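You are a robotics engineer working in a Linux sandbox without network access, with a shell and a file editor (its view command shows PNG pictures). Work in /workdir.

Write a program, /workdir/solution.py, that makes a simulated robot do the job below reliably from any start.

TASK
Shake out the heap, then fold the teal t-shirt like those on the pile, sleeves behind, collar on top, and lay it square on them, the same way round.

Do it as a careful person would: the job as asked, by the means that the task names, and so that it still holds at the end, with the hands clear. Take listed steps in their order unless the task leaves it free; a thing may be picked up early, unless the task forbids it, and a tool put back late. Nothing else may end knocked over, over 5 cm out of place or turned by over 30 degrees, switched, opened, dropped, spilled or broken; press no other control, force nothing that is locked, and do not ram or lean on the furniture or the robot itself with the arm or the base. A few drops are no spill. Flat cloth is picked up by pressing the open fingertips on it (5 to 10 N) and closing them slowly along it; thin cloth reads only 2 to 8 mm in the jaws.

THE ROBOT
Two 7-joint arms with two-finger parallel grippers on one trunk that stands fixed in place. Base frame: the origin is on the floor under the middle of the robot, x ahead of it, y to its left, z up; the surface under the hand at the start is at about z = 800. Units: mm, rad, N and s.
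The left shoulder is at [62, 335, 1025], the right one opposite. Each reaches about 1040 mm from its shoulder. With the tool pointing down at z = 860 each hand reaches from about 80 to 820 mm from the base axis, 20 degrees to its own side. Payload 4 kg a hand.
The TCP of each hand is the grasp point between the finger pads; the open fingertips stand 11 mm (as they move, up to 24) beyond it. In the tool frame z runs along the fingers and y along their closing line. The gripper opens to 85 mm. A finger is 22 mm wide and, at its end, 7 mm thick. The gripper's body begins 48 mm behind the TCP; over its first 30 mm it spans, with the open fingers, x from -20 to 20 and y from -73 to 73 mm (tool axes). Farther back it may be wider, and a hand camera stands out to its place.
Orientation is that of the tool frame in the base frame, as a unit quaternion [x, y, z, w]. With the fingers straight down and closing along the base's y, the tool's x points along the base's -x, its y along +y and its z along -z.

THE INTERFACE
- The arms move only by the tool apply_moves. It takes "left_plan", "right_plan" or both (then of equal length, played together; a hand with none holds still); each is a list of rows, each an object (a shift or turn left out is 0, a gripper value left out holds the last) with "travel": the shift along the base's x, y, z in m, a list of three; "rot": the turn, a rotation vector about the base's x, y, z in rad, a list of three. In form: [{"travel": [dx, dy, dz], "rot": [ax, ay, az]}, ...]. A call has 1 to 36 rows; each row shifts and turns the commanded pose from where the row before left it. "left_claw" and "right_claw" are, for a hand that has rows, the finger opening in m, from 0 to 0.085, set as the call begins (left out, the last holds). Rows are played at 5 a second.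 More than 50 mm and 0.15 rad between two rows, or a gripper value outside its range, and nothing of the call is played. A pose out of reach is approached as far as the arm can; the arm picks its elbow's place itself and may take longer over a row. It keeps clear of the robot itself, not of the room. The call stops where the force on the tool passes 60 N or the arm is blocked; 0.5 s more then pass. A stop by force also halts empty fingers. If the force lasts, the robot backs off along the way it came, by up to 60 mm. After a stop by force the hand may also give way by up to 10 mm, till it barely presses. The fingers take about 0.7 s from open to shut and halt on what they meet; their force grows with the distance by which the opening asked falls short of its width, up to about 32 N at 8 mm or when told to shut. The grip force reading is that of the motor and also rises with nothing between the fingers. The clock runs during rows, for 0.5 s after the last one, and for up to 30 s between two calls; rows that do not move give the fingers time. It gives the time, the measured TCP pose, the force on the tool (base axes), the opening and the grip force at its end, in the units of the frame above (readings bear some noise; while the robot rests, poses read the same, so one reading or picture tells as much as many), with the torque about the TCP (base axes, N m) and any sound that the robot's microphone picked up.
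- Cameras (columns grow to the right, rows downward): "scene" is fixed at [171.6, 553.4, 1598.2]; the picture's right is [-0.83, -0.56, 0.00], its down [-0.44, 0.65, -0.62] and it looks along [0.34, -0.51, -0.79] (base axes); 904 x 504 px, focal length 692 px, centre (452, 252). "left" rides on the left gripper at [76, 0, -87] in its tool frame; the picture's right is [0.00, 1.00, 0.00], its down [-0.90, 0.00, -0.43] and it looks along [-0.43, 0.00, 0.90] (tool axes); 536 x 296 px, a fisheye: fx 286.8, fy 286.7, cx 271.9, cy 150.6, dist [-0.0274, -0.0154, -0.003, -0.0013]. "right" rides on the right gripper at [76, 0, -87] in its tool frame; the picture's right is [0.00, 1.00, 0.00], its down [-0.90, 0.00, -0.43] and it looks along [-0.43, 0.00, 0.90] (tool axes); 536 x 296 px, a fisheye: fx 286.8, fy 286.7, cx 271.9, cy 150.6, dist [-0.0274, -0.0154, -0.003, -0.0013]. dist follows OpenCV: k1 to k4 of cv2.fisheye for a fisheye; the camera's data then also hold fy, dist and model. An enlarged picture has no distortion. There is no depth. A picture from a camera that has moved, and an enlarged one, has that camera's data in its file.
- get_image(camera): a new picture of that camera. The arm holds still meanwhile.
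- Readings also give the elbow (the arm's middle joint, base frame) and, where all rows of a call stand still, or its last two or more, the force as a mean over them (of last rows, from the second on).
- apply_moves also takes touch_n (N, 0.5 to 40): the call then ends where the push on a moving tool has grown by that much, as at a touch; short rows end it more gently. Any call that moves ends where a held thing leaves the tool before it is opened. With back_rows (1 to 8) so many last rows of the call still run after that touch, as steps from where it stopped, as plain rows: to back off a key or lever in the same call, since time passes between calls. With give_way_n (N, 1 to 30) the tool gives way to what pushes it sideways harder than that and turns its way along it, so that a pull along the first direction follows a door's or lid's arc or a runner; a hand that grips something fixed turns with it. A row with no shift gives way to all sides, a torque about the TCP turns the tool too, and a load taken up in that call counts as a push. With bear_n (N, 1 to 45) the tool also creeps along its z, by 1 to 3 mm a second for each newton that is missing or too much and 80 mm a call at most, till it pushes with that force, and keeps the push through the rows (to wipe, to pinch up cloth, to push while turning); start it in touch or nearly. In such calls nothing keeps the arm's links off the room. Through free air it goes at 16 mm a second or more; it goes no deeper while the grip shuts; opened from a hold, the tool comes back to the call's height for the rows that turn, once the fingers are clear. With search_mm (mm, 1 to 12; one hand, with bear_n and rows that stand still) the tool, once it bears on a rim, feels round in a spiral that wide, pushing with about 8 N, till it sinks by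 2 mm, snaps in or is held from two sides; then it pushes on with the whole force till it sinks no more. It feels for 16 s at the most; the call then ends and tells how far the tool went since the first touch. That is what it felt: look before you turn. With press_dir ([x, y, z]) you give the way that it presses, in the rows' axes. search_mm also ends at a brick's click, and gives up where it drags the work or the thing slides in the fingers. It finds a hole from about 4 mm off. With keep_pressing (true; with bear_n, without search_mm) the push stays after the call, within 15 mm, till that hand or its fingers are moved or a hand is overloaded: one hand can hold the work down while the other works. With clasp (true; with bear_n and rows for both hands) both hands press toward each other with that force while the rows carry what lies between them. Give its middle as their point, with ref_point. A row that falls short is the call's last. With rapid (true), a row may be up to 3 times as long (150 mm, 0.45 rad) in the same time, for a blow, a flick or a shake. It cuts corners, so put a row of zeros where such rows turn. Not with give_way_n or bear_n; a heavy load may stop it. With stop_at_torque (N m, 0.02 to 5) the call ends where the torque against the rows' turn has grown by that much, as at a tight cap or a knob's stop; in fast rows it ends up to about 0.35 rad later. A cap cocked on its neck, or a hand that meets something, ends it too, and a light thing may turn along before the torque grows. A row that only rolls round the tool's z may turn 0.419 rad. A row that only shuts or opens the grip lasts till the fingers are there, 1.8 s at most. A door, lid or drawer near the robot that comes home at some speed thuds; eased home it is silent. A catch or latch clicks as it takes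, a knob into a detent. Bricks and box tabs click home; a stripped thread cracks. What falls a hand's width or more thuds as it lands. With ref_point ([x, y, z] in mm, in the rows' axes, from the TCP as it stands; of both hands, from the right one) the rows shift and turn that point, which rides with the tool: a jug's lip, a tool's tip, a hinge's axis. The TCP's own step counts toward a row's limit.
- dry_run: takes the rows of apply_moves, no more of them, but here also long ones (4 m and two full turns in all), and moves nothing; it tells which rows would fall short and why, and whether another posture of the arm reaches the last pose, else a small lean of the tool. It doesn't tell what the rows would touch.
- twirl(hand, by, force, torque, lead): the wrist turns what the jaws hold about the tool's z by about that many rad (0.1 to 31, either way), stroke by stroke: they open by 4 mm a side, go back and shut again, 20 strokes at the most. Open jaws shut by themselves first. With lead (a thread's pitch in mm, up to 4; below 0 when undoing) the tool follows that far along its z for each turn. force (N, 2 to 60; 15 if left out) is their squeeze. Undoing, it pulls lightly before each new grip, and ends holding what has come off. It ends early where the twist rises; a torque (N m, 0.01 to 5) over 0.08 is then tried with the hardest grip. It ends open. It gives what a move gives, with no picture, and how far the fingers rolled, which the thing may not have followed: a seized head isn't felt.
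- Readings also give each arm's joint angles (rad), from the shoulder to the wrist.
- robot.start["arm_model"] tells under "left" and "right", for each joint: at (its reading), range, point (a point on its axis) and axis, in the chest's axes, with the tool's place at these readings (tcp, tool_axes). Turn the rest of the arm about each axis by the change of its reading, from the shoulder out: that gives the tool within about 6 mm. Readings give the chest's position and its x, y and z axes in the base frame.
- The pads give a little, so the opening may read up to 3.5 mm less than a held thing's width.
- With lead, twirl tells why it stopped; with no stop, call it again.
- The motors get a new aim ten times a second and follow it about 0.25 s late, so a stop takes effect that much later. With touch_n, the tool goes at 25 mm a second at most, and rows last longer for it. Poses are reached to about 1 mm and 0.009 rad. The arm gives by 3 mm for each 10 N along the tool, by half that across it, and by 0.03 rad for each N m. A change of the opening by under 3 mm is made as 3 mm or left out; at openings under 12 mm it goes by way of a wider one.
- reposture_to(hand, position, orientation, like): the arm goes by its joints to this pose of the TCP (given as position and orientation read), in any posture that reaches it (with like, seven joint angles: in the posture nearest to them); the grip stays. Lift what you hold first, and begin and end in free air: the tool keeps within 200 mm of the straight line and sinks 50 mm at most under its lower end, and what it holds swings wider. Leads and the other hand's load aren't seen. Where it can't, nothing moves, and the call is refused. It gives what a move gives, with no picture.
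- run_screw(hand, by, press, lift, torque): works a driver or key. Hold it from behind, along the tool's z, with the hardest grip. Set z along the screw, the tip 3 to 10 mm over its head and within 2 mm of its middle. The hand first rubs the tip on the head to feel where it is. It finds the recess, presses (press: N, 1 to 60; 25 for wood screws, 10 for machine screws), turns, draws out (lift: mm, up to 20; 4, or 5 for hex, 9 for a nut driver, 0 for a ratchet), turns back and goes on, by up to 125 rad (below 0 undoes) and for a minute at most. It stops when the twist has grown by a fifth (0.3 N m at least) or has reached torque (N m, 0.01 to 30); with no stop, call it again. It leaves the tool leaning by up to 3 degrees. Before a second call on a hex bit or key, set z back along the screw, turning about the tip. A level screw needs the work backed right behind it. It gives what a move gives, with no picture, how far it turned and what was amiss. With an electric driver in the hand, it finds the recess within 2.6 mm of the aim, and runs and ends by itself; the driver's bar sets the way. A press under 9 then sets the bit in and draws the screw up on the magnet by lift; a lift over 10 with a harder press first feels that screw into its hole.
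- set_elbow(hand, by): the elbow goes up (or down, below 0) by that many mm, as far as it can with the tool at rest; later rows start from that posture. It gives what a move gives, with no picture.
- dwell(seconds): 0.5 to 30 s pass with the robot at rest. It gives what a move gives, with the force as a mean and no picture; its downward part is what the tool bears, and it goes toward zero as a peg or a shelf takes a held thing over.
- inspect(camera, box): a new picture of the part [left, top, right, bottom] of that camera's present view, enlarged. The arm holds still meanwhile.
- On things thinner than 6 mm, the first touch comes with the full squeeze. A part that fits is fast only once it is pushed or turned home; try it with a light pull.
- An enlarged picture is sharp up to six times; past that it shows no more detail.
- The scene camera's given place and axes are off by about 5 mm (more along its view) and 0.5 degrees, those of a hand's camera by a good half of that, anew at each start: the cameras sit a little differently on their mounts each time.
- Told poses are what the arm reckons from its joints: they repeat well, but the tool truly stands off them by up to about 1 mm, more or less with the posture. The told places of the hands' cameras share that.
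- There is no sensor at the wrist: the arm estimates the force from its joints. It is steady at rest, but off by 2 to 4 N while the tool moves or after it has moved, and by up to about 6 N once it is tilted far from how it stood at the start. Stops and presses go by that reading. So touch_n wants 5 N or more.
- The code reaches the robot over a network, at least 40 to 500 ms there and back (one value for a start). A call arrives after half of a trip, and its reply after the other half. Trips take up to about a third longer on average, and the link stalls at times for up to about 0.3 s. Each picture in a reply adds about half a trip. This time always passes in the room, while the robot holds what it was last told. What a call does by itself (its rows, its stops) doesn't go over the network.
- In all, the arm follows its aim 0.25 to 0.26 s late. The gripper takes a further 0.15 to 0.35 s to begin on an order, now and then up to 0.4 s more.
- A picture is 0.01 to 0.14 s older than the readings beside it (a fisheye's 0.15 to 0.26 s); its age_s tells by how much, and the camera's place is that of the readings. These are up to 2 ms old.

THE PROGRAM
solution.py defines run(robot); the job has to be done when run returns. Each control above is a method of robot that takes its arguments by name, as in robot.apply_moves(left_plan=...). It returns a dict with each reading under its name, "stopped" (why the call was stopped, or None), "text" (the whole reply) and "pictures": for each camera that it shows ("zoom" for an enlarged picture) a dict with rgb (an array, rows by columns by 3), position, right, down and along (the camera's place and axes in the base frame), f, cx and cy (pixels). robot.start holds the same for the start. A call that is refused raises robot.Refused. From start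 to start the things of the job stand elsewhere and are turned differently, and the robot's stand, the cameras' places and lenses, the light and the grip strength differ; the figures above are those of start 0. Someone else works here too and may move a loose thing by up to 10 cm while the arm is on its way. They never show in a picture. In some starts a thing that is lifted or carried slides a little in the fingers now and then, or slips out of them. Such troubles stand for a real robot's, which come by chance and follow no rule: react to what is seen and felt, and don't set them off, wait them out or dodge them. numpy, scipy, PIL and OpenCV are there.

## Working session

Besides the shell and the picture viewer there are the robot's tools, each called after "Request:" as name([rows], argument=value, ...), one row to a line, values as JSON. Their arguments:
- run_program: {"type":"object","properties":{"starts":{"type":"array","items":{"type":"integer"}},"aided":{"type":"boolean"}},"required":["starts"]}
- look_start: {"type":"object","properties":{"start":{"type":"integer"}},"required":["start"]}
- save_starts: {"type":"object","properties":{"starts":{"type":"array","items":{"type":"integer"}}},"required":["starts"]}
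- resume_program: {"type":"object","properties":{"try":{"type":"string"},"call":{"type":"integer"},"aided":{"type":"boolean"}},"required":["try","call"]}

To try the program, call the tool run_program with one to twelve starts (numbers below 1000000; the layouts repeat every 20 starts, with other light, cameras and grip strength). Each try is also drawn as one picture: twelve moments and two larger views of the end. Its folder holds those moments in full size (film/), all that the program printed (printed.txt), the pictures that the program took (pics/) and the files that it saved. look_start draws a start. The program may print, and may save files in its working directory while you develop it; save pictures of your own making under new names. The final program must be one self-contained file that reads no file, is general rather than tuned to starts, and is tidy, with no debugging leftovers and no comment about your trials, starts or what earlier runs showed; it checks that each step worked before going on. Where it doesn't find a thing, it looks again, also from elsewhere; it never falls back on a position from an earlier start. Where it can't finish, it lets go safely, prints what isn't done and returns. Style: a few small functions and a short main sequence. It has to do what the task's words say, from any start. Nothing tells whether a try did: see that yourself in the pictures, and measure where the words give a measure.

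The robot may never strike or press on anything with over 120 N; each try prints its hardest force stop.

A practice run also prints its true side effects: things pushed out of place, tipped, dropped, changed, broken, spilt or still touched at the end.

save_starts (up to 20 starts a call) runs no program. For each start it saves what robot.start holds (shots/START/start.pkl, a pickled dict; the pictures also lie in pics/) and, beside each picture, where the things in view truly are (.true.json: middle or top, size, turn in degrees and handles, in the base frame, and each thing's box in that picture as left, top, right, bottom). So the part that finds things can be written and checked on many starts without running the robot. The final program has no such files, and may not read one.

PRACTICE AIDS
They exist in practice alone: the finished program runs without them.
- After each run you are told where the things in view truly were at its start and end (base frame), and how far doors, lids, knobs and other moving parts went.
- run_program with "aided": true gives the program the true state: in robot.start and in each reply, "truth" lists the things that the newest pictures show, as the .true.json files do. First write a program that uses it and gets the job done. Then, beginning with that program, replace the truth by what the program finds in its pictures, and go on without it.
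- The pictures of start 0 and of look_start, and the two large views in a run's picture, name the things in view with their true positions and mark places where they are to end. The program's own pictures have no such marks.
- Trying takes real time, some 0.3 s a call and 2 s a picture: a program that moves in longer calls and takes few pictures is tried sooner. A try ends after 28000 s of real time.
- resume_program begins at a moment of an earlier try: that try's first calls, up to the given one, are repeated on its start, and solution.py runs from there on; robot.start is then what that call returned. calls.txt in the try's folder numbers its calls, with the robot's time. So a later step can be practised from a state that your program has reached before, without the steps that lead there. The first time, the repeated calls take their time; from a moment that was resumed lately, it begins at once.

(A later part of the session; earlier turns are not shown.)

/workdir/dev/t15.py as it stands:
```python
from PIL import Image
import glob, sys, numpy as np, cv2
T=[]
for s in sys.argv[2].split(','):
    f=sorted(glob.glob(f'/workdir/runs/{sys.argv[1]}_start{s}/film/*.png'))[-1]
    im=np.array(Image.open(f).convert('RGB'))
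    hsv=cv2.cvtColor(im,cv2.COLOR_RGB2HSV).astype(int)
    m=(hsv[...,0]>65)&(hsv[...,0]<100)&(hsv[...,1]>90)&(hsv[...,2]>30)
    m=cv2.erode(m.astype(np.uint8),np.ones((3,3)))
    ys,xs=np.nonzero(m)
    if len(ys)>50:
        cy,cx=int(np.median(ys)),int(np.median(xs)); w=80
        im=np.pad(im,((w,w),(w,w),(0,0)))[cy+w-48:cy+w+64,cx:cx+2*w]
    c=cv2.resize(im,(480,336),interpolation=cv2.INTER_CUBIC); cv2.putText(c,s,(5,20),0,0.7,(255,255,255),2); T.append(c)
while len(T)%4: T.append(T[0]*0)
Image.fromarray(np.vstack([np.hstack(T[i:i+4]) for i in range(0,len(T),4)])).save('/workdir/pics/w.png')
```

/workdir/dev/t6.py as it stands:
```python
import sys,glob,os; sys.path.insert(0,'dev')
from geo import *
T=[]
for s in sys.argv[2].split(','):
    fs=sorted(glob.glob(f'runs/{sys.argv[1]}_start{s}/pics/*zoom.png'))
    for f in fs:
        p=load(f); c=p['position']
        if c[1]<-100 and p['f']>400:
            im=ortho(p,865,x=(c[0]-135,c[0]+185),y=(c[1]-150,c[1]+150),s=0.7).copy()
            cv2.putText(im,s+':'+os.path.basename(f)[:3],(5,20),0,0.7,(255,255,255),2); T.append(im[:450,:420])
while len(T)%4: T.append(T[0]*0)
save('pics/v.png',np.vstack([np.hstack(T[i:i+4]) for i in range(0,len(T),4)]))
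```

```bash
cd /workdir; sed -n 615,920p solution.py
```

```text
# ---------------------------------------------------------------- shaking out
PARK = {"left": (270, 540, 1100, 0), "right": (400, -250, 1150, 0)}
DIAGONAL = 445  # a shirt held by a sleeve and the opposite corner of the hem spans more than this


def look(arms):
    """The shirt as the nearer hand's camera shows it, or else the scene camera."""
    arms.withdraw()
    for hand in HANDS:
        with suppress(Trouble):
            shirt = Shirt(arms.picture(hand))
            if hand == "right" or shirt.middle[1] > 0:
                return shirt
    return Shirt(arms.call("get_image", camera="scene")["pictures"]["scene"])


def park(arms, hand):
    arms.travel({hand: [PARK[hand]]}, FAST)


def hang_and_drag(arms, hand, depth=530):
    """Shake the shirt by the one point that the hand holds, and draw it out on the table towards that hand's side."""
    def at(out, up):
        return 480, MIDDLE + SIDE[hand] * out, TABLE + up, 0

    x, y, z, yaw = arms.place(hand)
    arms.carry({hand: [(min(x, 560), (y + MIDDLE) / 2, max(z, 1100), yaw / 2), at(-130, 600)]}, 90)
    arms.shake([hand])
    arms.carry({hand: [at(280 - depth, depth), at(300 - depth / 2, 0.54 * depth), at(310, 75)]}, 70)


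def hoist(arms, span):
    (x, y, z), _, turn = between(arms)
    carry_pair(arms, span, [(x + (470 - x) / 4, y + (MIDDLE - y) / 4, z + 110, turn),
                            (470, MIDDLE, 1130, turn / 2), (440, MIDDLE, 1300, 0)], 80)


def stretch(arms, most):
    """Draw the hands apart till the cloth between them is taut; gives their distance."""
    count = int(np.clip((most - between(arms)[1]) / 20, 1, 9))
    arms.play({hand: [{"travel": [0, 0.01 * SIDE[hand], 0]}] * count for hand in HANDS}, touch_n=5)
    return between(arms)[1]


def shake_and_lay(arms, depth):
    """Shake what both hands hold and lay it down away from the robot. It hangs down by about that depth."""
    hoist(arms, between(arms)[1])
    span = stretch(arms, 520) - 12
    carry_pair(arms, span, [(430, MIDDLE, 1300, 0)])
    arms.shake(HANDS)
    near, far = 530 - 0.62 * depth, 590 + 0.35 * depth
    carry_pair(arms, span, [(near + share * (far - near), MIDDLE, TABLE + 12 + height * depth, 0)
                            for share, height in ((0, 0.95), (0.35, 0.55), (0.7, 0.2), (1, 0))])
    arms.let_go(HANDS)


def hand_over(arms, hand, depth=530):
    """Hang the shirt by what the hand holds and take its lowest end with the other hand."""
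    other = OTHER[hand]
    if other in arms.shut:
        arms.let_go([other])
    park(arms, other)
    hang_and_drag(arms, hand, depth)
    arms.reach({other: np.array([390.0, MIDDLE + SIDE[other] * 150, 1250, 25, 0, 0])}, 85)
    arms.pinch(end_grip(Shirt(arms.picture(other)), other, arms.pose(hand)[:2]))


def shake_out(arms, shirt):
    """Pass the shirt from hand to hand till two far corners are held, and lay it down by them."""
    hand = nearer_hand(shirt.core)
    park(arms, OTHER[hand])
    arms.grab(hand, shirt.core)
    hand_over(arms, hand, 400)
    hand_over(arms, OTHER[hand])
    if between(arms)[1] < DIAGONAL:
        hand_over(arms, hand)
    shake_and_lay(arms, 320)


def shake_by_sleeve(arms, grips):
    hand, = grips
    park(arms, OTHER[hand])
    arms.pinch(grips)
    hand_over(arms, hand)
    shake_and_lay(arms, 320)


def pinch_pair(arms, pair, goal):
    """Pinch with both hands, ready to turn to the goal's slant."""
    arms.pinch(dict(zip(HANDS, pair)), turn=goal - slant(pair[0][0], pair[1][0]))


def spread(arms, pair, span):
    """Shake the shirt by its shoulders and lay it flat, the same side up, with the collar to the right."""
    pinch_pair(arms, pair, 90)
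    hoist(arms, span - 10)
    span = stretch(arms, span + 71) - 22
    carry_pair(arms, span, [(440, MIDDLE, 1300, 0)])
    arms.shake(HANDS)
    carry_pair(arms, span, [(490, 300, 1240, 45), (525, 405, 1170, 90)], 60)
    carry_pair(arms, span, [(525, 225, 960, 90), (525, 95, 840, 90), (525, 45, 808, 90)])
    arms.let_go(HANDS, JAWS)


def improve(arms, shirt, pose, done):
    """Do what brings the shirt nearer to lying flat; gives the steps done since it was last shaken out anew."""
    if shirt.overlap(pose) < 0.87 and shirt.area > 60000:
        pose = shirt.fit_creased()
    fit = shirt.overlap(pose)
    known = fit > (0.9 if len(pose) > 3 else 0.87)
    hem = known and done[-2:] != ["hem"] * 2 and hem_grips(shirt, pose)
    shoulders = known and done[-3:] != ["spread"] * 3 and shoulder_grips(shirt, pose)
    sleeves = done.count("sleeve")
    sleeve = len(pose) > 3 and fit > 0.82 and sleeves < 2 and sleeve_grip(shirt, pose, sleeves)
    if hem and (not shoulders or shirt.face_up and lands_on_face(shirt, hem)):
        pinch_pair(arms, hem, 0)
        shake_and_lay(arms, 450)
        return done + ["hem"]
    if shoulders:
        spread(arms, *shoulders)
        return done + ["spread"]
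    if sleeve:
        shake_by_sleeve(arms, sleeve)
        return done + ["sleeve"]
    shake_out(arms, shirt)
    return []


def lay_flat(arms):
    """Work on the shirt till it lies flat on its face with the collar to the right."""
    done = []
    for _ in range(12):
        shirt = look(arms)
        pose = shirt.fit_flat()
        smooth = shirt.overlap(pose) > 0.948 - 0.014 * done[-3:].count("spread")
        if smooth and not shirt.face_up and abs(wrap(pose[2] + 90)) < 8:
            return shirt, pose
        done = improve(arms, shirt, pose, done)
    raise Trouble("the shirt does not lie flat")


# ---------------------------------------------------------------- folding
UPPER, LOWER = -115, -350  # stations along the shirt: at the sleeves and near the hem
WIDTHS = np.array([182.0, 164.0])  # of the folded shirt at these stations: it tapers, so that the hem stays hidden
FIRST_CREASES = (95, 80)  # at these stations; the sleeve draws its end of the crease in a little
WAIST = -236  # the station about which the lower part is folded up


def fold_over(arms, direction, lengths, rise, height):
    """Take each grip by its length along the direction, in an arc, and let go."""
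    def arc(length, angle):
        return np.r_[direction * length * (1 - np.cos(angle)) / 2,
                     rise * angle / np.pi + height * length / 2 * np.sin(angle), 0]

    arms.travel({hand: [arms.place(hand) + arc(length, angle) for angle in np.linspace(0, np.pi, 9)[1:]]
                 for hand, length in lengths.items()})
    arms.let_go(HANDS, 28)


def fold_side(arms, shirt, pose, side, creases):
    """Fold one side, with its sleeve, onto the back; the crease lies that far out at the sleeve and at the hem."""
    inward = turned((0, -side), pose[2])
    grips = {"right": edge_grip(shirt, on_table(pose, (-112, side * 238)), inward),
             "left": edge_grip(shirt, on_table(pose, (-385, side * 157)), inward, 24)}
    arms.pinch(grips)
    lengths = {hand: 2 * (side * to_shirt(pose, arms.pose(hand)[:2])[1] - crease) - 32
               for hand, crease in zip(grips, creases)}
    fold_over(arms, inward, lengths, 10, 0.7)


def fold_sides(arms, shirt, pose):
    half = WIDTHS / 2
    fold_side(arms, shirt, pose, 1, FIRST_CREASES)
    shirt = look(arms)
    pose = shirt.polish(np.r_[pose, pose[2] + 90, half[0]])
    if shirt.overlap(pose) < 0.9:
        raise Trouble("the first side is not folded in")
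    pose = pose[:3]
    creases = WIDTHS - [shirt.half_width(pose, 1, station) for station in (UPPER, LOWER)]
    fold_side(arms, shirt, pose, -1, np.clip(creases, half - 10, half + 10))
    shirt = look(arms)
    pose = shirt.squared(pose, (UPPER, LOWER))
    if not shirt.is_box(pose[2], (432, 188), (30, 24)):
        raise Trouble("the second side is not folded in")
    return shirt, pose


def fold_hem(arms, shirt, pose):
    arms.pinch(dict(zip(HANDS, lower_grips(shirt, pose, LOWER))))
    lengths = {hand: 2 * (WAIST - to_shirt(pose, arms.pose(hand)[:2])[0]) for hand in HANDS}
    fold_over(arms, heading(pose[2] + 2), lengths, 16, 0.65)
    shirt = look(arms)
    pose = shirt.squared(pose, (-70, -160))
    if not shirt.is_box(pose[2], (212, 190), 25):
        raise Trouble("the hem is not folded up")
    return shirt, pose


# ---------------------------------------------------------------- stacking
TUFT, GAIN = 45, 18  # how far the fold ends behind the fingers, and how much longer the pinch makes the face


def find_pile(arms):
    """The pile's top shirt, from two places."""
    for middle in (-250, -150, -350):
        pics = []
        for y in (middle + 70, middle - 70):
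            arms.reach({"right": np.r_[LOOKOUT["right"][0], y, LOOKOUT["right"][2:]]}, 85)
            pics.append(arms.picture("right"))
        with suppress(Trouble):
            low, high = (see_pile(pics[0], z).motif[1] - see_pile(pics[1], z).motif[1] for z in (TABLE, TABLE + 50))
            top = TABLE + 50 * low / (low - high)
            views = [see_pile(pic, top) for pic in pics]
            if TABLE + 10 < top < TABLE + 120 and np.linalg.norm(views[0].middle - views[1].middle) < 15:
                return Pile(*(np.mean(values, 0) for values in zip(*views)))
    raise Trouble("the pile is not in view")


def pick_up(arms, shirt, pose):
    """Lift the folded shirt by the corners of its fold, where the outer layer encloses all others."""
    (far, along), (near, _) = lower_grips(shirt, pose, -170, 11)
    arms.reposture("left", [LOOKOUT["left"]], LEFT_ELBOW_OUT)
    arms.pinch({"left": (near, along), "right": (far, along)}, above=22, opening=50, force=10)
    (x, y), turn = (far + near) / 2, slant(near, far)
    load = Load(arms, (x, y, TABLE, turn, 0))
    load.carry([(x, y - 45, 910, turn, 0), (x - 20, y - 130, 1015, turn, 0), (470, y - 175, 1090, turn, 0)])
    return load


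def lay_on_pile(arms, load, pile, length):
    """Let the collar down at the far edge of the pile and draw the shirt over it towards the robot."""
    def at(ahead, up, pitch):
        return *(pile.middle + turned((ahead, 0), pile.turn)), pile.top + up, pile.turn, pitch

    end = TUFT - (length + GAIN) / 2
    start = min(end + length - 20, 610 - pile.middle[0])
    load.carry([(470, -50, 1100, pile.turn, 12), at(start, length + 45, 30)])
    load.carry([at(start, length - 5, 30), at(end + 20, 32, 10), at(end, 23, 8)], SLOW)
    arms.stay(HANDS, 1, 32)
    load.move([at(end - 10, 110, 6)])


def check_pile(arms, pile):
    """Make sure that the shirt lies smooth and square on the pile, face up and the same way round."""
    arms.reach({"left": LOOKOUT["left"], "right": np.r_[pile.middle - (40, 0), LOOKOUT["right"][2:]]}, 85)
    shirt = Shirt(arms.picture("right", (148, 0, 388, 240)), pile.top + 22)
    if not shirt.face_up:
        raise Trouble("the shirt lies on its face")
    edge, motif, shadows = (turned(points - pile.middle, -pile.turn)
                            for points in (shirt.edge, shirt.motif, shirt.shadows))
    low, high = edge.min(0), edge.max(0)
    if np.abs([high - pile.size / 2, low + pile.size / 2]).max() > 21 or shirt.red_beside > 3500:
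        raise Trouble("the shirt is not square on the pile")
    middle = (low + high) / 2
    halves = [(edge - middle)[side * (edge - middle)[:, 1] > 12] for side in (1, -1)]
    flanks = [abs(half[abs(half[:, 0]) < 80, 1]) for half in halves]
    if not shirt.is_box(pile.turn, pile.size, 23) or max(flank.max() - np.median(flank) for flank in flanks) > 13:
        raise Trouble("the shirt is not folded like the others")
    collar = np.mean([half[half[:, 0] > half[:, 0].max() - 2.5, 1].mean() for half in halves])
    if abs(collar) > 17 or abs(motif[1] - middle[1]) > 14 or motif[0] > middle[0]:
        raise Trouble("the collar is not in its place")
    if area(shadows[:, 0] < 40) > 100:
        raise Trouble("the shirt does not lie smooth")


def put_down(arms):
    """Empty the hands over the table, whatever has gone wrong."""
    laden = [hand for hand in HANDS if arms.holds(hand) and arms.pose(hand)[2] > TABLE + 30]
    with suppress(Trouble):
        for hand in laden[-1:]:
            arms.let_go([OTHER[hand]])
            park(arms, OTHER[hand])
            hang_and_drag(arms, hand)
    with suppress(Trouble):
        arms.let_go(HANDS)


def fold_and_stack(arms):
    shirt, pose = lay_flat(arms)
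    shirt, pose = fold_sides(arms, shirt, pose)
    shirt, pose = fold_hem(arms, shirt, pose)
    pile = find_pile(arms)
    lay_on_pile(arms, pick_up(arms, shirt, pose), pile, shirt.size(pose[2])[0])
    check_pile(arms, pile)


def run(robot):
    arms = Arms(robot)
    arms.unwind()
    for _ in range(10):
        try:
            fold_and_stack(arms)
            print("The teal shirt lies folded on the pile.")
            return
        except Trouble as why:
            print(f"Trouble: {why}.")
            put_down(arms)
        if arms.now["time"] > 1400:
            break
    print("Not done: the teal shirt does not lie neatly folded on the pile.")
```

```bash
cd /workdir; cp solution.py dev/sol019.py
```

```text
(no output)
```

Request:
run_program(starts=[52,53,54,55,56,57,58,59,60,61,67,69])

```text
start 52: the program ran to its end; ended at 837 s after 394 calls; force stops 0; side effects: none; picture: runs/019_start52/film.png
truly, at the start (base frame, mm): teal t-shirt middle [490.0, 159.0, 832.0], its own corners (two of the hem, then the upper outer ends) [[411.0, 155.0, 801.0], [483.0, 163.0, 801.0], [539.0, 61.0, 801.0], [435.0, 236.0, 801.0]], the middle of its top edge [574.0, 137.0, 805.0], 21% lying open; folded red t-shirt middle [449.0, -212.0, 837.0], turned -88.0 degrees; folded blue t-shirt middle [453.0, -215.0, 816.0], turned -89.0 degrees; shirt board middle [450.0, -214.0, 803.0], turned -89.0 degrees
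truly, at the end (base frame, mm): teal t-shirt middle [427.0, -208.0, 862.0], its own corners (two of the hem, then the upper outer ends) [[540.0, -122.0, 854.0], [499.0, -279.0, 854.0], [444.0, -194.0, 859.0], [458.0, -259.0, 861.0]], the middle of its top edge [540.0, -214.0, 849.0], 28% lying open; folded red t-shirt middle [449.0, -212.0, 837.0], turned -88.0 degrees; folded blue t-shirt middle [453.0, -215.0, 816.0], turned -89.0 degrees; shirt board middle [450.0, -214.0, 803.0], turned -89.0 degrees
Trouble: the shirt is not square on the pile.
The teal shirt lies folded on the pile.

start 53: the program ran to its end; ended at 233 s after 109 calls; force stops 0; side effects: none; picture: runs/019_start53/film.png
truly, at the start (base frame, mm): teal t-shirt middle [484.0, 141.0, 832.0], its own corners (two of the hem, then the upper outer ends) [[563.0, 145.0, 801.0], [491.0, 137.0, 801.0], [435.0, 239.0, 801.0], [539.0, 64.0, 801.0]], the middle of its top edge [400.0, 163.0, 805.0], 20% lying open; folded red t-shirt middle [481.0, -282.0, 837.0], turned -90.0 degrees; folded blue t-shirt middle [483.0, -287.0, 816.0], turned -91.0 degrees; shirt board middle [481.0, -285.0, 803.0], turned -90.0 degrees
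truly, at the end (base frame, mm): teal t-shirt middle [476.0, -275.0, 863.0], its own corners (two of the hem, then the upper outer ends) [[565.0, -214.0, 852.0], [567.0, -336.0, 852.0], [517.0, -292.0, 865.0], [497.0, -312.0, 866.0]], the middle of its top edge [595.0, -274.0, 848.0], 28% lying open; folded red t-shirt middle [481.0, -282.0, 837.0], turned -90.0 degrees; folded blue t-shirt middle [483.0, -287.0, 816.0], turned -91.0 degrees; shirt board middle [481.0, -285.0, 803.0], turned -90.0 degrees
The teal shirt lies folded on the pile.

start 54: the program ran to its end; ended at 289 s after 122 calls; force stops 0; side effects: none; picture: runs/019_start54/film.png
truly, at the start (base frame, mm): teal t-shirt middle [484.0, 141.0, 832.0], its own corners (two of the hem, then the upper outer ends) [[563.0, 146.0, 801.0], [491.0, 137.0, 801.0], [435.0, 239.0, 801.0], [539.0, 64.0, 801.0]], the middle of its top edge [400.0, 163.0, 805.0], 20% lying open; folded red t-shirt middle [461.0, -229.0, 837.0], turned -81.0 degrees; folded blue t-shirt middle [465.0, -227.0, 816.0], turned -83.0 degrees; shirt board middle [461.0, -231.0, 803.0], turned -82.0 degrees
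truly, at the end (base frame, mm): teal t-shirt middle [435.0, -235.0, 864.0], its own corners (two of the hem, then the upper outer ends) [[502.0, -190.0, 854.0], [518.0, -266.0, 854.0], [452.0, -228.0, 874.0], [479.0, -258.0, 868.0]], the middle of its top edge [559.0, -229.0, 849.0], 29% lying open; folded red t-shirt middle [461.0, -229.0, 837.0], turned -81.0 degrees; folded blue t-shirt middle [465.0, -227.0, 816.0], turned -83.0 degrees; shirt board middle [461.0, -231.0, 803.0], turned -82.0 degrees
The teal shirt lies folded on the pile.

start 55: the program ran to its end; ended at 393 s after 177 calls; force stops 0; side effects: none; picture: runs/019_start55/film.png
truly, at the start (base frame, mm): teal t-shirt middle [490.0, 159.0, 832.0], its own corners (two of the hem, then the upper outer ends) [[411.0, 155.0, 801.0], [483.0, 163.0, 801.0], [539.0, 61.0, 801.0], [435.0, 236.0, 801.0]], the middle of its top edge [574.0, 137.0, 805.0], 21% lying open; folded red t-shirt middle [462.0, -246.0, 837.0], turned -81.0 degrees; folded blue t-shirt middle [466.0, -244.0, 816.0], turned -83.0 degrees; shirt board middle [463.0, -248.0, 803.0], turned -82.0 degrees
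truly, at the end (base frame, mm): teal t-shirt middle [450.0, -239.0, 863.0], its own corners (two of the hem, then the upper outer ends) [[543.0, -156.0, 852.0], [531.0, -279.0, 851.0], [472.0, -209.0, 868.0], [491.0, -282.0, 869.0]], the middle of its top edge [558.0, -207.0, 849.0], 26% lying open; folded red t-shirt middle [462.0, -246.0, 837.0], turned -81.0 degrees; folded blue t-shirt middle [466.0, -244.0, 816.0], turned -83.0 degrees; shirt board middle [463.0, -248.0, 803.0], turned -82.0 degrees
The teal shirt lies folded on the pile.

start 56: the program ran to its end; ended at 242 s after 109 calls; force stops 0; side effects: none; picture: runs/019_start56/film.png
truly, at the start (base frame, mm): teal t-shirt middle [484.0, 141.0, 832.0], its own corners (two of the hem, then the upper outer ends) [[563.0, 145.0, 801.0], [491.0, 137.0, 801.0], [435.0, 239.0, 801.0], [539.0, 64.0, 801.0]], the middle of its top edge [400.0, 163.0, 805.0], 20% lying open; folded red t-shirt middle [459.0, -310.0, 837.0], turned -80.0 degrees; folded blue t-shirt middle [463.0, -308.0, 816.0], turned -81.0 degrees; shirt board middle [459.0, -312.0, 803.0], turned -80.0 degrees
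truly, at the end (base frame, mm): teal t-shirt middle [447.0, -308.0, 862.0], its own corners (two of the hem, then the upper outer ends) [[515.0, -209.0, 850.0], [515.0, -363.0, 859.0], [482.0, -268.0, 866.0], [501.0, -324.0, 852.0]], the middle of its top edge [564.0, -280.0, 849.0], 31% lying open; folded red t-shirt middle [459.0, -310.0, 837.0], turned -80.0 degrees; folded blue t-shirt middle [463.0, -308.0, 816.0], turned -81.0 degrees; shirt board middle [459.0, -312.0, 803.0], turned -80.0 degrees
The teal shirt lies folded on the pile.

start 57: the program ran to its end; ended at 237 s after 109 calls; force stops 0; side effects: none; picture: runs/019_start57/film.png
truly, at the start (base frame, mm): teal t-shirt middle [484.0, 141.0, 832.0], its own corners (two of the hem, then the upper outer ends) [[563.0, 146.0, 801.0], [491.0, 137.0, 801.0], [435.0, 239.0, 801.0], [539.0, 64.0, 801.0]], the middle of its top edge [400.0, 163.0, 805.0], 20% lying open; folded red t-shirt middle [460.0, -321.0, 837.0], turned -90.0 degrees; folded blue t-shirt middle [462.0, -326.0, 816.0], turned -91.0 degrees; shirt board middle [460.0, -324.0, 803.0], turned -91.0 degrees
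truly, at the end (base frame, mm): teal t-shirt middle [448.0, -320.0, 862.0], its own corners (two of the hem, then the upper outer ends) [[541.0, -273.0, 852.0], [520.0, -368.0, 857.0], [508.0, -307.0, 860.0], [466.0, -350.0, 865.0]], the middle of its top edge [566.0, -308.0, 849.0], 28% lying open; folded red t-shirt middle [460.0, -321.0, 837.0], turned -90.0 degrees; folded blue t-shirt middle [462.0, -326.0, 816.0], turned -91.0 degrees; shirt board middle [460.0, -324.0, 803.0], turned -91.0 degrees
The teal shirt lies folded on the pile.

start 58: the program ran to its end; ended at 278 s after 125 calls; force stops 0; side effects: none; picture: runs/019_start58/film.png
truly, at the start (base frame, mm): teal t-shirt middle [484.0, 141.0, 832.0], its own corners (two of the hem, then the upper outer ends) [[563.0, 145.0, 801.0], [491.0, 137.0, 801.0], [435.0, 239.0, 801.0], [539.0, 64.0, 801.0]], the middle of its top edge [400.0, 163.0, 805.0], 20% lying open; folded red t-shirt middle [450.0, -255.0, 837.0], turned -90.0 degrees; folded blue t-shirt middle [452.0, -260.0, 816.0], turned -92.0 degrees; shirt board middle [450.0, -257.0, 803.0], turned -91.0 degrees
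truly, at the end (base frame, mm): teal t-shirt middle [447.0, -259.0, 863.0], its own corners (two of the hem, then the upper outer ends) [[514.0, -189.0, 854.0], [516.0, -304.0, 852.0], [469.0, -243.0, 866.0], [475.0, -274.0, 862.0]], the middle of its top edge [573.0, -272.0, 840.0], 30% lying open; folded red t-shirt middle [450.0, -255.0, 837.0], turned -90.0 degrees; folded blue t-shirt middle [452.0, -260.0, 816.0], turned -92.0 degrees; shirt board middle [450.0, -257.0, 803.0], turned -91.0 degrees
The teal shirt lies folded on the pile.

start 59: the program ran to its end; ended at 267 s after 122 calls; force stops 0; side effects: none; picture: runs/019_start59/film.png
truly, at the start (base frame, mm): teal t-shirt middle [490.0, 159.0, 832.0], its own corners (two of the hem, then the upper outer ends) [[411.0, 155.0, 801.0], [483.0, 163.0, 801.0], [539.0, 61.0, 801.0], [435.0, 236.0, 801.0]], the middle of its top edge [574.0, 137.0, 805.0], 21% lying open; folded red t-shirt middle [443.0, -211.0, 837.0], turned -89.0 degrees; folded blue t-shirt middle [445.0, -215.0, 816.0], turned -90.0 degrees; shirt board middle [443.0, -213.0, 803.0], turned -90.0 degrees
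truly, at the end (base frame, mm): teal t-shirt middle [429.0, -210.0, 864.0], its own corners (two of the hem, then the upper outer ends) [[504.0, -146.0, 849.0], [504.0, -261.0, 849.0], [478.0, -190.0, 872.0], [442.0, -167.0, 873.0]], the middle of its top edge [542.0, -202.0, 849.0], 28% lying open; folded red t-shirt middle [443.0, -211.0, 837.0], turned -89.0 degrees; folded blue t-shirt middle [445.0, -215.0, 816.0], turned -90.0 degrees; shirt board middle [443.0, -213.0, 803.0], turned -90.0 degrees
The teal shirt lies folded on the pile.

start 60: the program ran to its end; ended at 266 s after 122 calls; force stops 0; side effects: none; picture: runs/019_start60/film.png
truly, at the start (base frame, mm): teal t-shirt middle [490.0, 159.0, 832.0], its own corners (two of the hem, then the upper outer ends) [[411.0, 155.0, 801.0], [483.0, 163.0, 801.0], [539.0, 61.0, 801.0], [435.0, 236.0, 801.0]], the middle of its top edge [574.0, 137.0, 805.0], 21% lying open; folded red t-shirt middle [442.0, -258.0, 837.0], turned -91.0 degrees; folded blue t-shirt middle [443.0, -264.0, 816.0], turned -92.0 degrees; shirt board middle [442.0, -261.0, 803.0], turned -92.0 degrees
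truly, at the end (base frame, mm): teal t-shirt middle [436.0, -254.0, 863.0], its own corners (two of the hem, then the upper outer ends) [[516.0, -208.0, 850.0], [497.0, -299.0, 853.0], [466.0, -239.0, 862.0], [440.0, -289.0, 864.0]], the middle of its top edge [555.0, -244.0, 848.0], 28% lying open; folded red t-shirt middle [441.0, -258.0, 837.0], turned -91.0 degrees; folded blue t-shirt middle [443.0, -264.0, 816.0], turned -92.0 degrees; shirt board middle [442.0, -261.0, 803.0], turned -92.0 degrees
The teal shirt lies folded on the pile.

start 61: the program ran to its end; ended at 294 s after 136 calls; force stops 0; side effects: none; picture: runs/019_start61/film.png
truly, at the start (base frame, mm): teal t-shirt middle [484.0, 141.0, 832.0], its own corners (two of the hem, then the upper outer ends) [[563.0, 145.0, 801.0], [491.0, 137.0, 801.0], [435.0, 239.0, 801.0], [539.0, 64.0, 801.0]], the middle of its top edge [400.0, 163.0, 805.0], 20% lying open; folded red t-shirt middle [455.0, -169.0, 837.0], turned -83.0 degrees; folded blue t-shirt middle [459.0, -168.0, 816.0], turned -84.0 degrees; shirt board middle [455.0, -171.0, 803.0], turned -83.0 degrees
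truly, at the end (base frame, mm): teal t-shirt middle [452.0, -162.0, 863.0], its own corners (two of the hem, then the upper outer ends) [[535.0, -94.0, 853.0], [549.0, -224.0, 852.0], [489.0, -122.0, 868.0], [465.0, -137.0, 865.0]], the middle of its top edge [566.0, -143.0, 848.0], 28% lying open; folded red t-shirt middle [455.0, -169.0, 837.0], turned -83.0 degrees; folded blue t-shirt middle [459.0, -168.0, 816.0], turned -84.0 degrees; shirt board middle [455.0, -171.0, 803.0], turned -83.0 degrees
The teal shirt lies folded on the pile.

start 67: the program ran to its end; ended at 635 s after 275 calls; force stops 0; side effects: none; picture: runs/019_start67/film.png
truly, at the start (base frame, mm): teal t-shirt middle [490.0, 159.0, 832.0], its own corners (two of the hem, then the upper outer ends) [[411.0, 155.0, 801.0], [483.0, 163.0, 801.0], [539.0, 61.0, 801.0], [435.0, 236.0, 801.0]], the middle of its top edge [574.0, 137.0, 805.0], 21% lying open; folded red t-shirt middle [456.0, -209.0, 837.0], turned -90.0 degrees; folded blue t-shirt middle [458.0, -215.0, 816.0], turned -92.0 degrees; shirt board middle [456.0, -212.0, 803.0], turned -91.0 degrees
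truly, at the end (base frame, mm): teal t-shirt middle [452.0, -210.0, 862.0], its own corners (two of the hem, then the upper outer ends) [[547.0, -147.0, 856.0], [536.0, -261.0, 850.0], [479.0, -194.0, 862.0], [483.0, -220.0, 855.0]], the middle of its top edge [570.0, -210.0, 847.0], 28% lying open; folded red t-shirt middle [456.0, -209.0, 837.0], turned -90.0 degrees; folded blue t-shirt middle [458.0, -215.0, 816.0], turned -92.0 degrees; shirt board middle [456.0, -212.0, 803.0], turned -91.0 degrees
Trouble: stopped in row 8 (left hand): the held thing left the tool; the commanded pose is now the measured one.
The teal shirt lies folded on the pile.

start 69: the program ran to its end; ended at 558 s after 243 calls; force stops 0; side effects: none; picture: runs/019_start69/film.png
truly, at the start (base frame, mm): teal t-shirt middle [490.0, 159.0, 832.0], its own corners (two of the hem, then the upper outer ends) [[411.0, 155.0, 801.0], [483.0, 163.0, 801.0], [539.0, 61.0, 801.0], [435.0, 236.0, 801.0]], the middle of its top edge [574.0, 137.0, 805.0], 21% lying open; folded red t-shirt middle [475.0, -166.0, 837.0], turned -86.0 degrees; folded blue t-shirt middle [479.0, -169.0, 816.0], turned -88.0 degrees; shirt board middle [475.0, -169.0, 803.0], turned -87.0 degrees
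truly, at the end (base frame, mm): teal t-shirt middle [462.0, -163.0, 862.0], its own corners (two of the hem, then the upper outer ends) [[559.0, -99.0, 863.0], [555.0, -212.0, 852.0], [495.0, -133.0, 875.0], [499.0, -187.0, 859.0]], the middle of its top edge [572.0, -156.0, 849.0], 27% lying open; folded red t-shirt middle [475.0, -167.0, 837.0], turned -86.0 degrees; folded blue t-shirt middle [479.0, -169.0, 816.0], turned -88.0 degrees; shirt board middle [475.0, -169.0, 803.0], turned -87.0 degrees
Trouble: the right hand holds no cloth.
The teal shirt lies folded on the pile.
```

```bash
cd /workdir; S=52,53,54,55,56,57,58,59,60,61,67,69; python dev/t22.py 019; python dev/t24.py 019 | cut -c1-170; python dev/t6.py 019 $S; python dev/t15.py 019 $S
```

```text
019_start52 286 [ 446 -211] 0.6 846 over [-23  -1   7   2] mot [-41.   4.] fill 0.883 prot [4, 13] sh 4 red 2096 the shirt is not square on the pile
019_start52 446 [ 446 -211] 1.2 845 over [-13  15   6  -5] mot [-35. -12.] fill 0.864 prot [11, 5] sh 12 red 296 OK
019_start53 139 [ 476 -280] 0.6 845 over [ 10   9 -13  -4] mot [-25.   2.] fill 0.894 prot [8, 5] sh 24 red 16 OK
019_start54 154 [ 453 -230] 9.0 855 over [-2 -4  9  4] mot [-31.   2.] fill 0.885 prot [4, 6] sh 0 red 76 OK
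019_start55 215 [ 457 -245] 8.6 841 over [ 3 10 -4 -6] mot [-29.   8.] fill 0.837 prot [9, 10] sh 0 red 248 OK
019_start56 138 [ 454 -310] 11.0 840 over [ 4 17 -4  2] mot [-19.   1.] fill 0.878 prot [12, 3] sh 28 red 0 OK
019_start57 138 [ 455 -321] 0.0 839 over [ 5  0 -3  0] mot [-25.   4.] fill 0.898 prot [6, 4] sh 0 red 0 OK
019_start58 156 [ 450 -254] 0.0 843 over [ 17   4 -11   7] mot [-26.  -8.] fill 0.889 prot [6, 4] sh 0 red 28 OK
019_start59 153 [ 440 -210] 0.0 842 over [ 0  2 -3  7] mot [-30.   4.] fill 0.89 prot [4, 4] sh 0 red 0 OK
019_start60 153 [ 436 -254] 0.0 843 over [ 5  4 -9 -4] mot [-26.   8.] fill 0.919 prot [2, 4] sh 0 red 12 OK
019_start61 169 [ 453 -167] 5.6 839 over [ 11  11 -13   6] mot [-31.  -2.] fill 0.839 prot [6, 12] sh 0 red 108 OK
019_start67 321 [ 456 -209] -0.6 845 over [ 13   5 -13   3] mot [-30. -11.] fill 0.876 prot [8, 2] sh 0 red 164 OK
019_start69 287 [ 471 -165] 2.9 843 over [-1  6 -4 -1] mot [-32.  -1.] fill 0.869 prot [7, 6] sh 32 red 0 OK
019_start52 hw1 [99. 98. 88.] strip collar -10 w [181. 180. 171. 162.] bundle -2 | final collar 4 vs pile 3 dx 5 mot 4 w [190. 190. 182. 172. 166.] c [1. 1. 3. 3. 0.]
019_start52 hw1 [85. 85. 84.] strip collar 3 w [172. 171. 169. 166.] bundle 18 | final collar -15 vs pile -6 dx -3 mot -12 w [194. 190. 188. 176. 172.] c [ 3. -2. -6. -7.
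019_start53 hw1 [92. 93. 87.] strip collar -11 w [173. 173. 174. 173.] bundle 1 | final collar -1 vs pile 6 dx -1 mot 2 w [182. 194. 188. 176. 174.] c [-4.  0. -1. -0. -1
019_start54 hw1 [83. 88. 75.] strip collar -1 w [181. 183. 176. 160.] bundle 6 | final collar -11 vs pile -15 dx 11 mot 2 w [179. 191. 187. 179. 177.] c [ 0. -0.  1.  3. 
019_start55 hw1 [99. 98. 81.] strip collar -10 w [172. 173. 172. 157.] bundle -3 | final collar 14 vs pile 22 dx -11 mot 8 w [179. 191. 178. 169. 166.] c [ 6. -1. -0. -1.
019_start56 hw1 [94. 96. 83.] strip collar -10 w [180. 182. 179. 167.] bundle -5 | final collar -4 vs pile 3 dx -6 mot 1 w [201. 203. 197. 189. 182.] c [-1. -1. -5. -6. -
019_start57 hw1 [100.  95.  80.] strip collar -10 w [184. 179. 171. 165.] bundle -8 | final collar 11 vs pile 11 dx -6 mot 4 w [188. 190. 180. 172. 172.] c [ 1.  0. -1. -
019_start58 hw1 [81. 81. 68.] strip collar 11 w [182. 179. 171. 161.] bundle 14 | final collar -15 vs pile -16 dx 2 mot -8 w [188. 194. 198. 188. 172.] c [-2. -3.  1.  0.
019_start59 hw1 [93. 94. 77.] strip collar -10 w [189. 189. 181. 173.] bundle 7 | final collar 10 vs pile 8 dx -5 mot 4 w [194. 200. 192. 184. 182.] c [-1.  0.  0.  0.  3
019_start60 hw1 [95. 95. 82.] strip collar -14 w [181. 182. 171. 162.] bundle -10 | final collar 8 vs pile 12 dx 0 mot 8 w [182. 188. 184. 178. 172.] c [1. 0. 0. 1. 0.]
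019_start61 hw1 [86. 86. 81.] strip collar 3 w [184. 184. 176. 174.] bundle 6 | final collar 9 vs pile 12 dx -10 mot -2 w [195. 208. 197. 181. 177.] c [5. 0. 3. 4. 1.]
019_start67 hw1 [85. 85. 80.] strip collar 7 w [184. 182. 174. 166.] bundle 11 | final collar -3 vs pile -2 dx -11 mot -11 w [186. 196. 190. 184. 180.] c [ 0. -1. -0. -6.
019_start69 hw1 [96. 93. 80.] strip collar -3 w [182. 180. 168. 168.] bundle 5 | final collar 0 vs pile 4 dx -6 mot -1 w [197. 193. 186. 176. 171.] c [ 0. -0.  0. -1. -3.
[ 91.3  91.2  80.5  -4.2 180.3 179.7 173.3 165.7   3.1   0.6   3.2  -3.1
 188.7 194.4 188.3 178.7 174.1]
[ 6.4  5.4  5.   7.7  4.9  4.8  3.8  5.   8.1  9.6 10.5  6.2  6.8  5.6
  6.3  5.9  5.1]
red [180. 178. 174. 170. 168.] 0.9160647449978395 [218.60838789 181.64437355]
```

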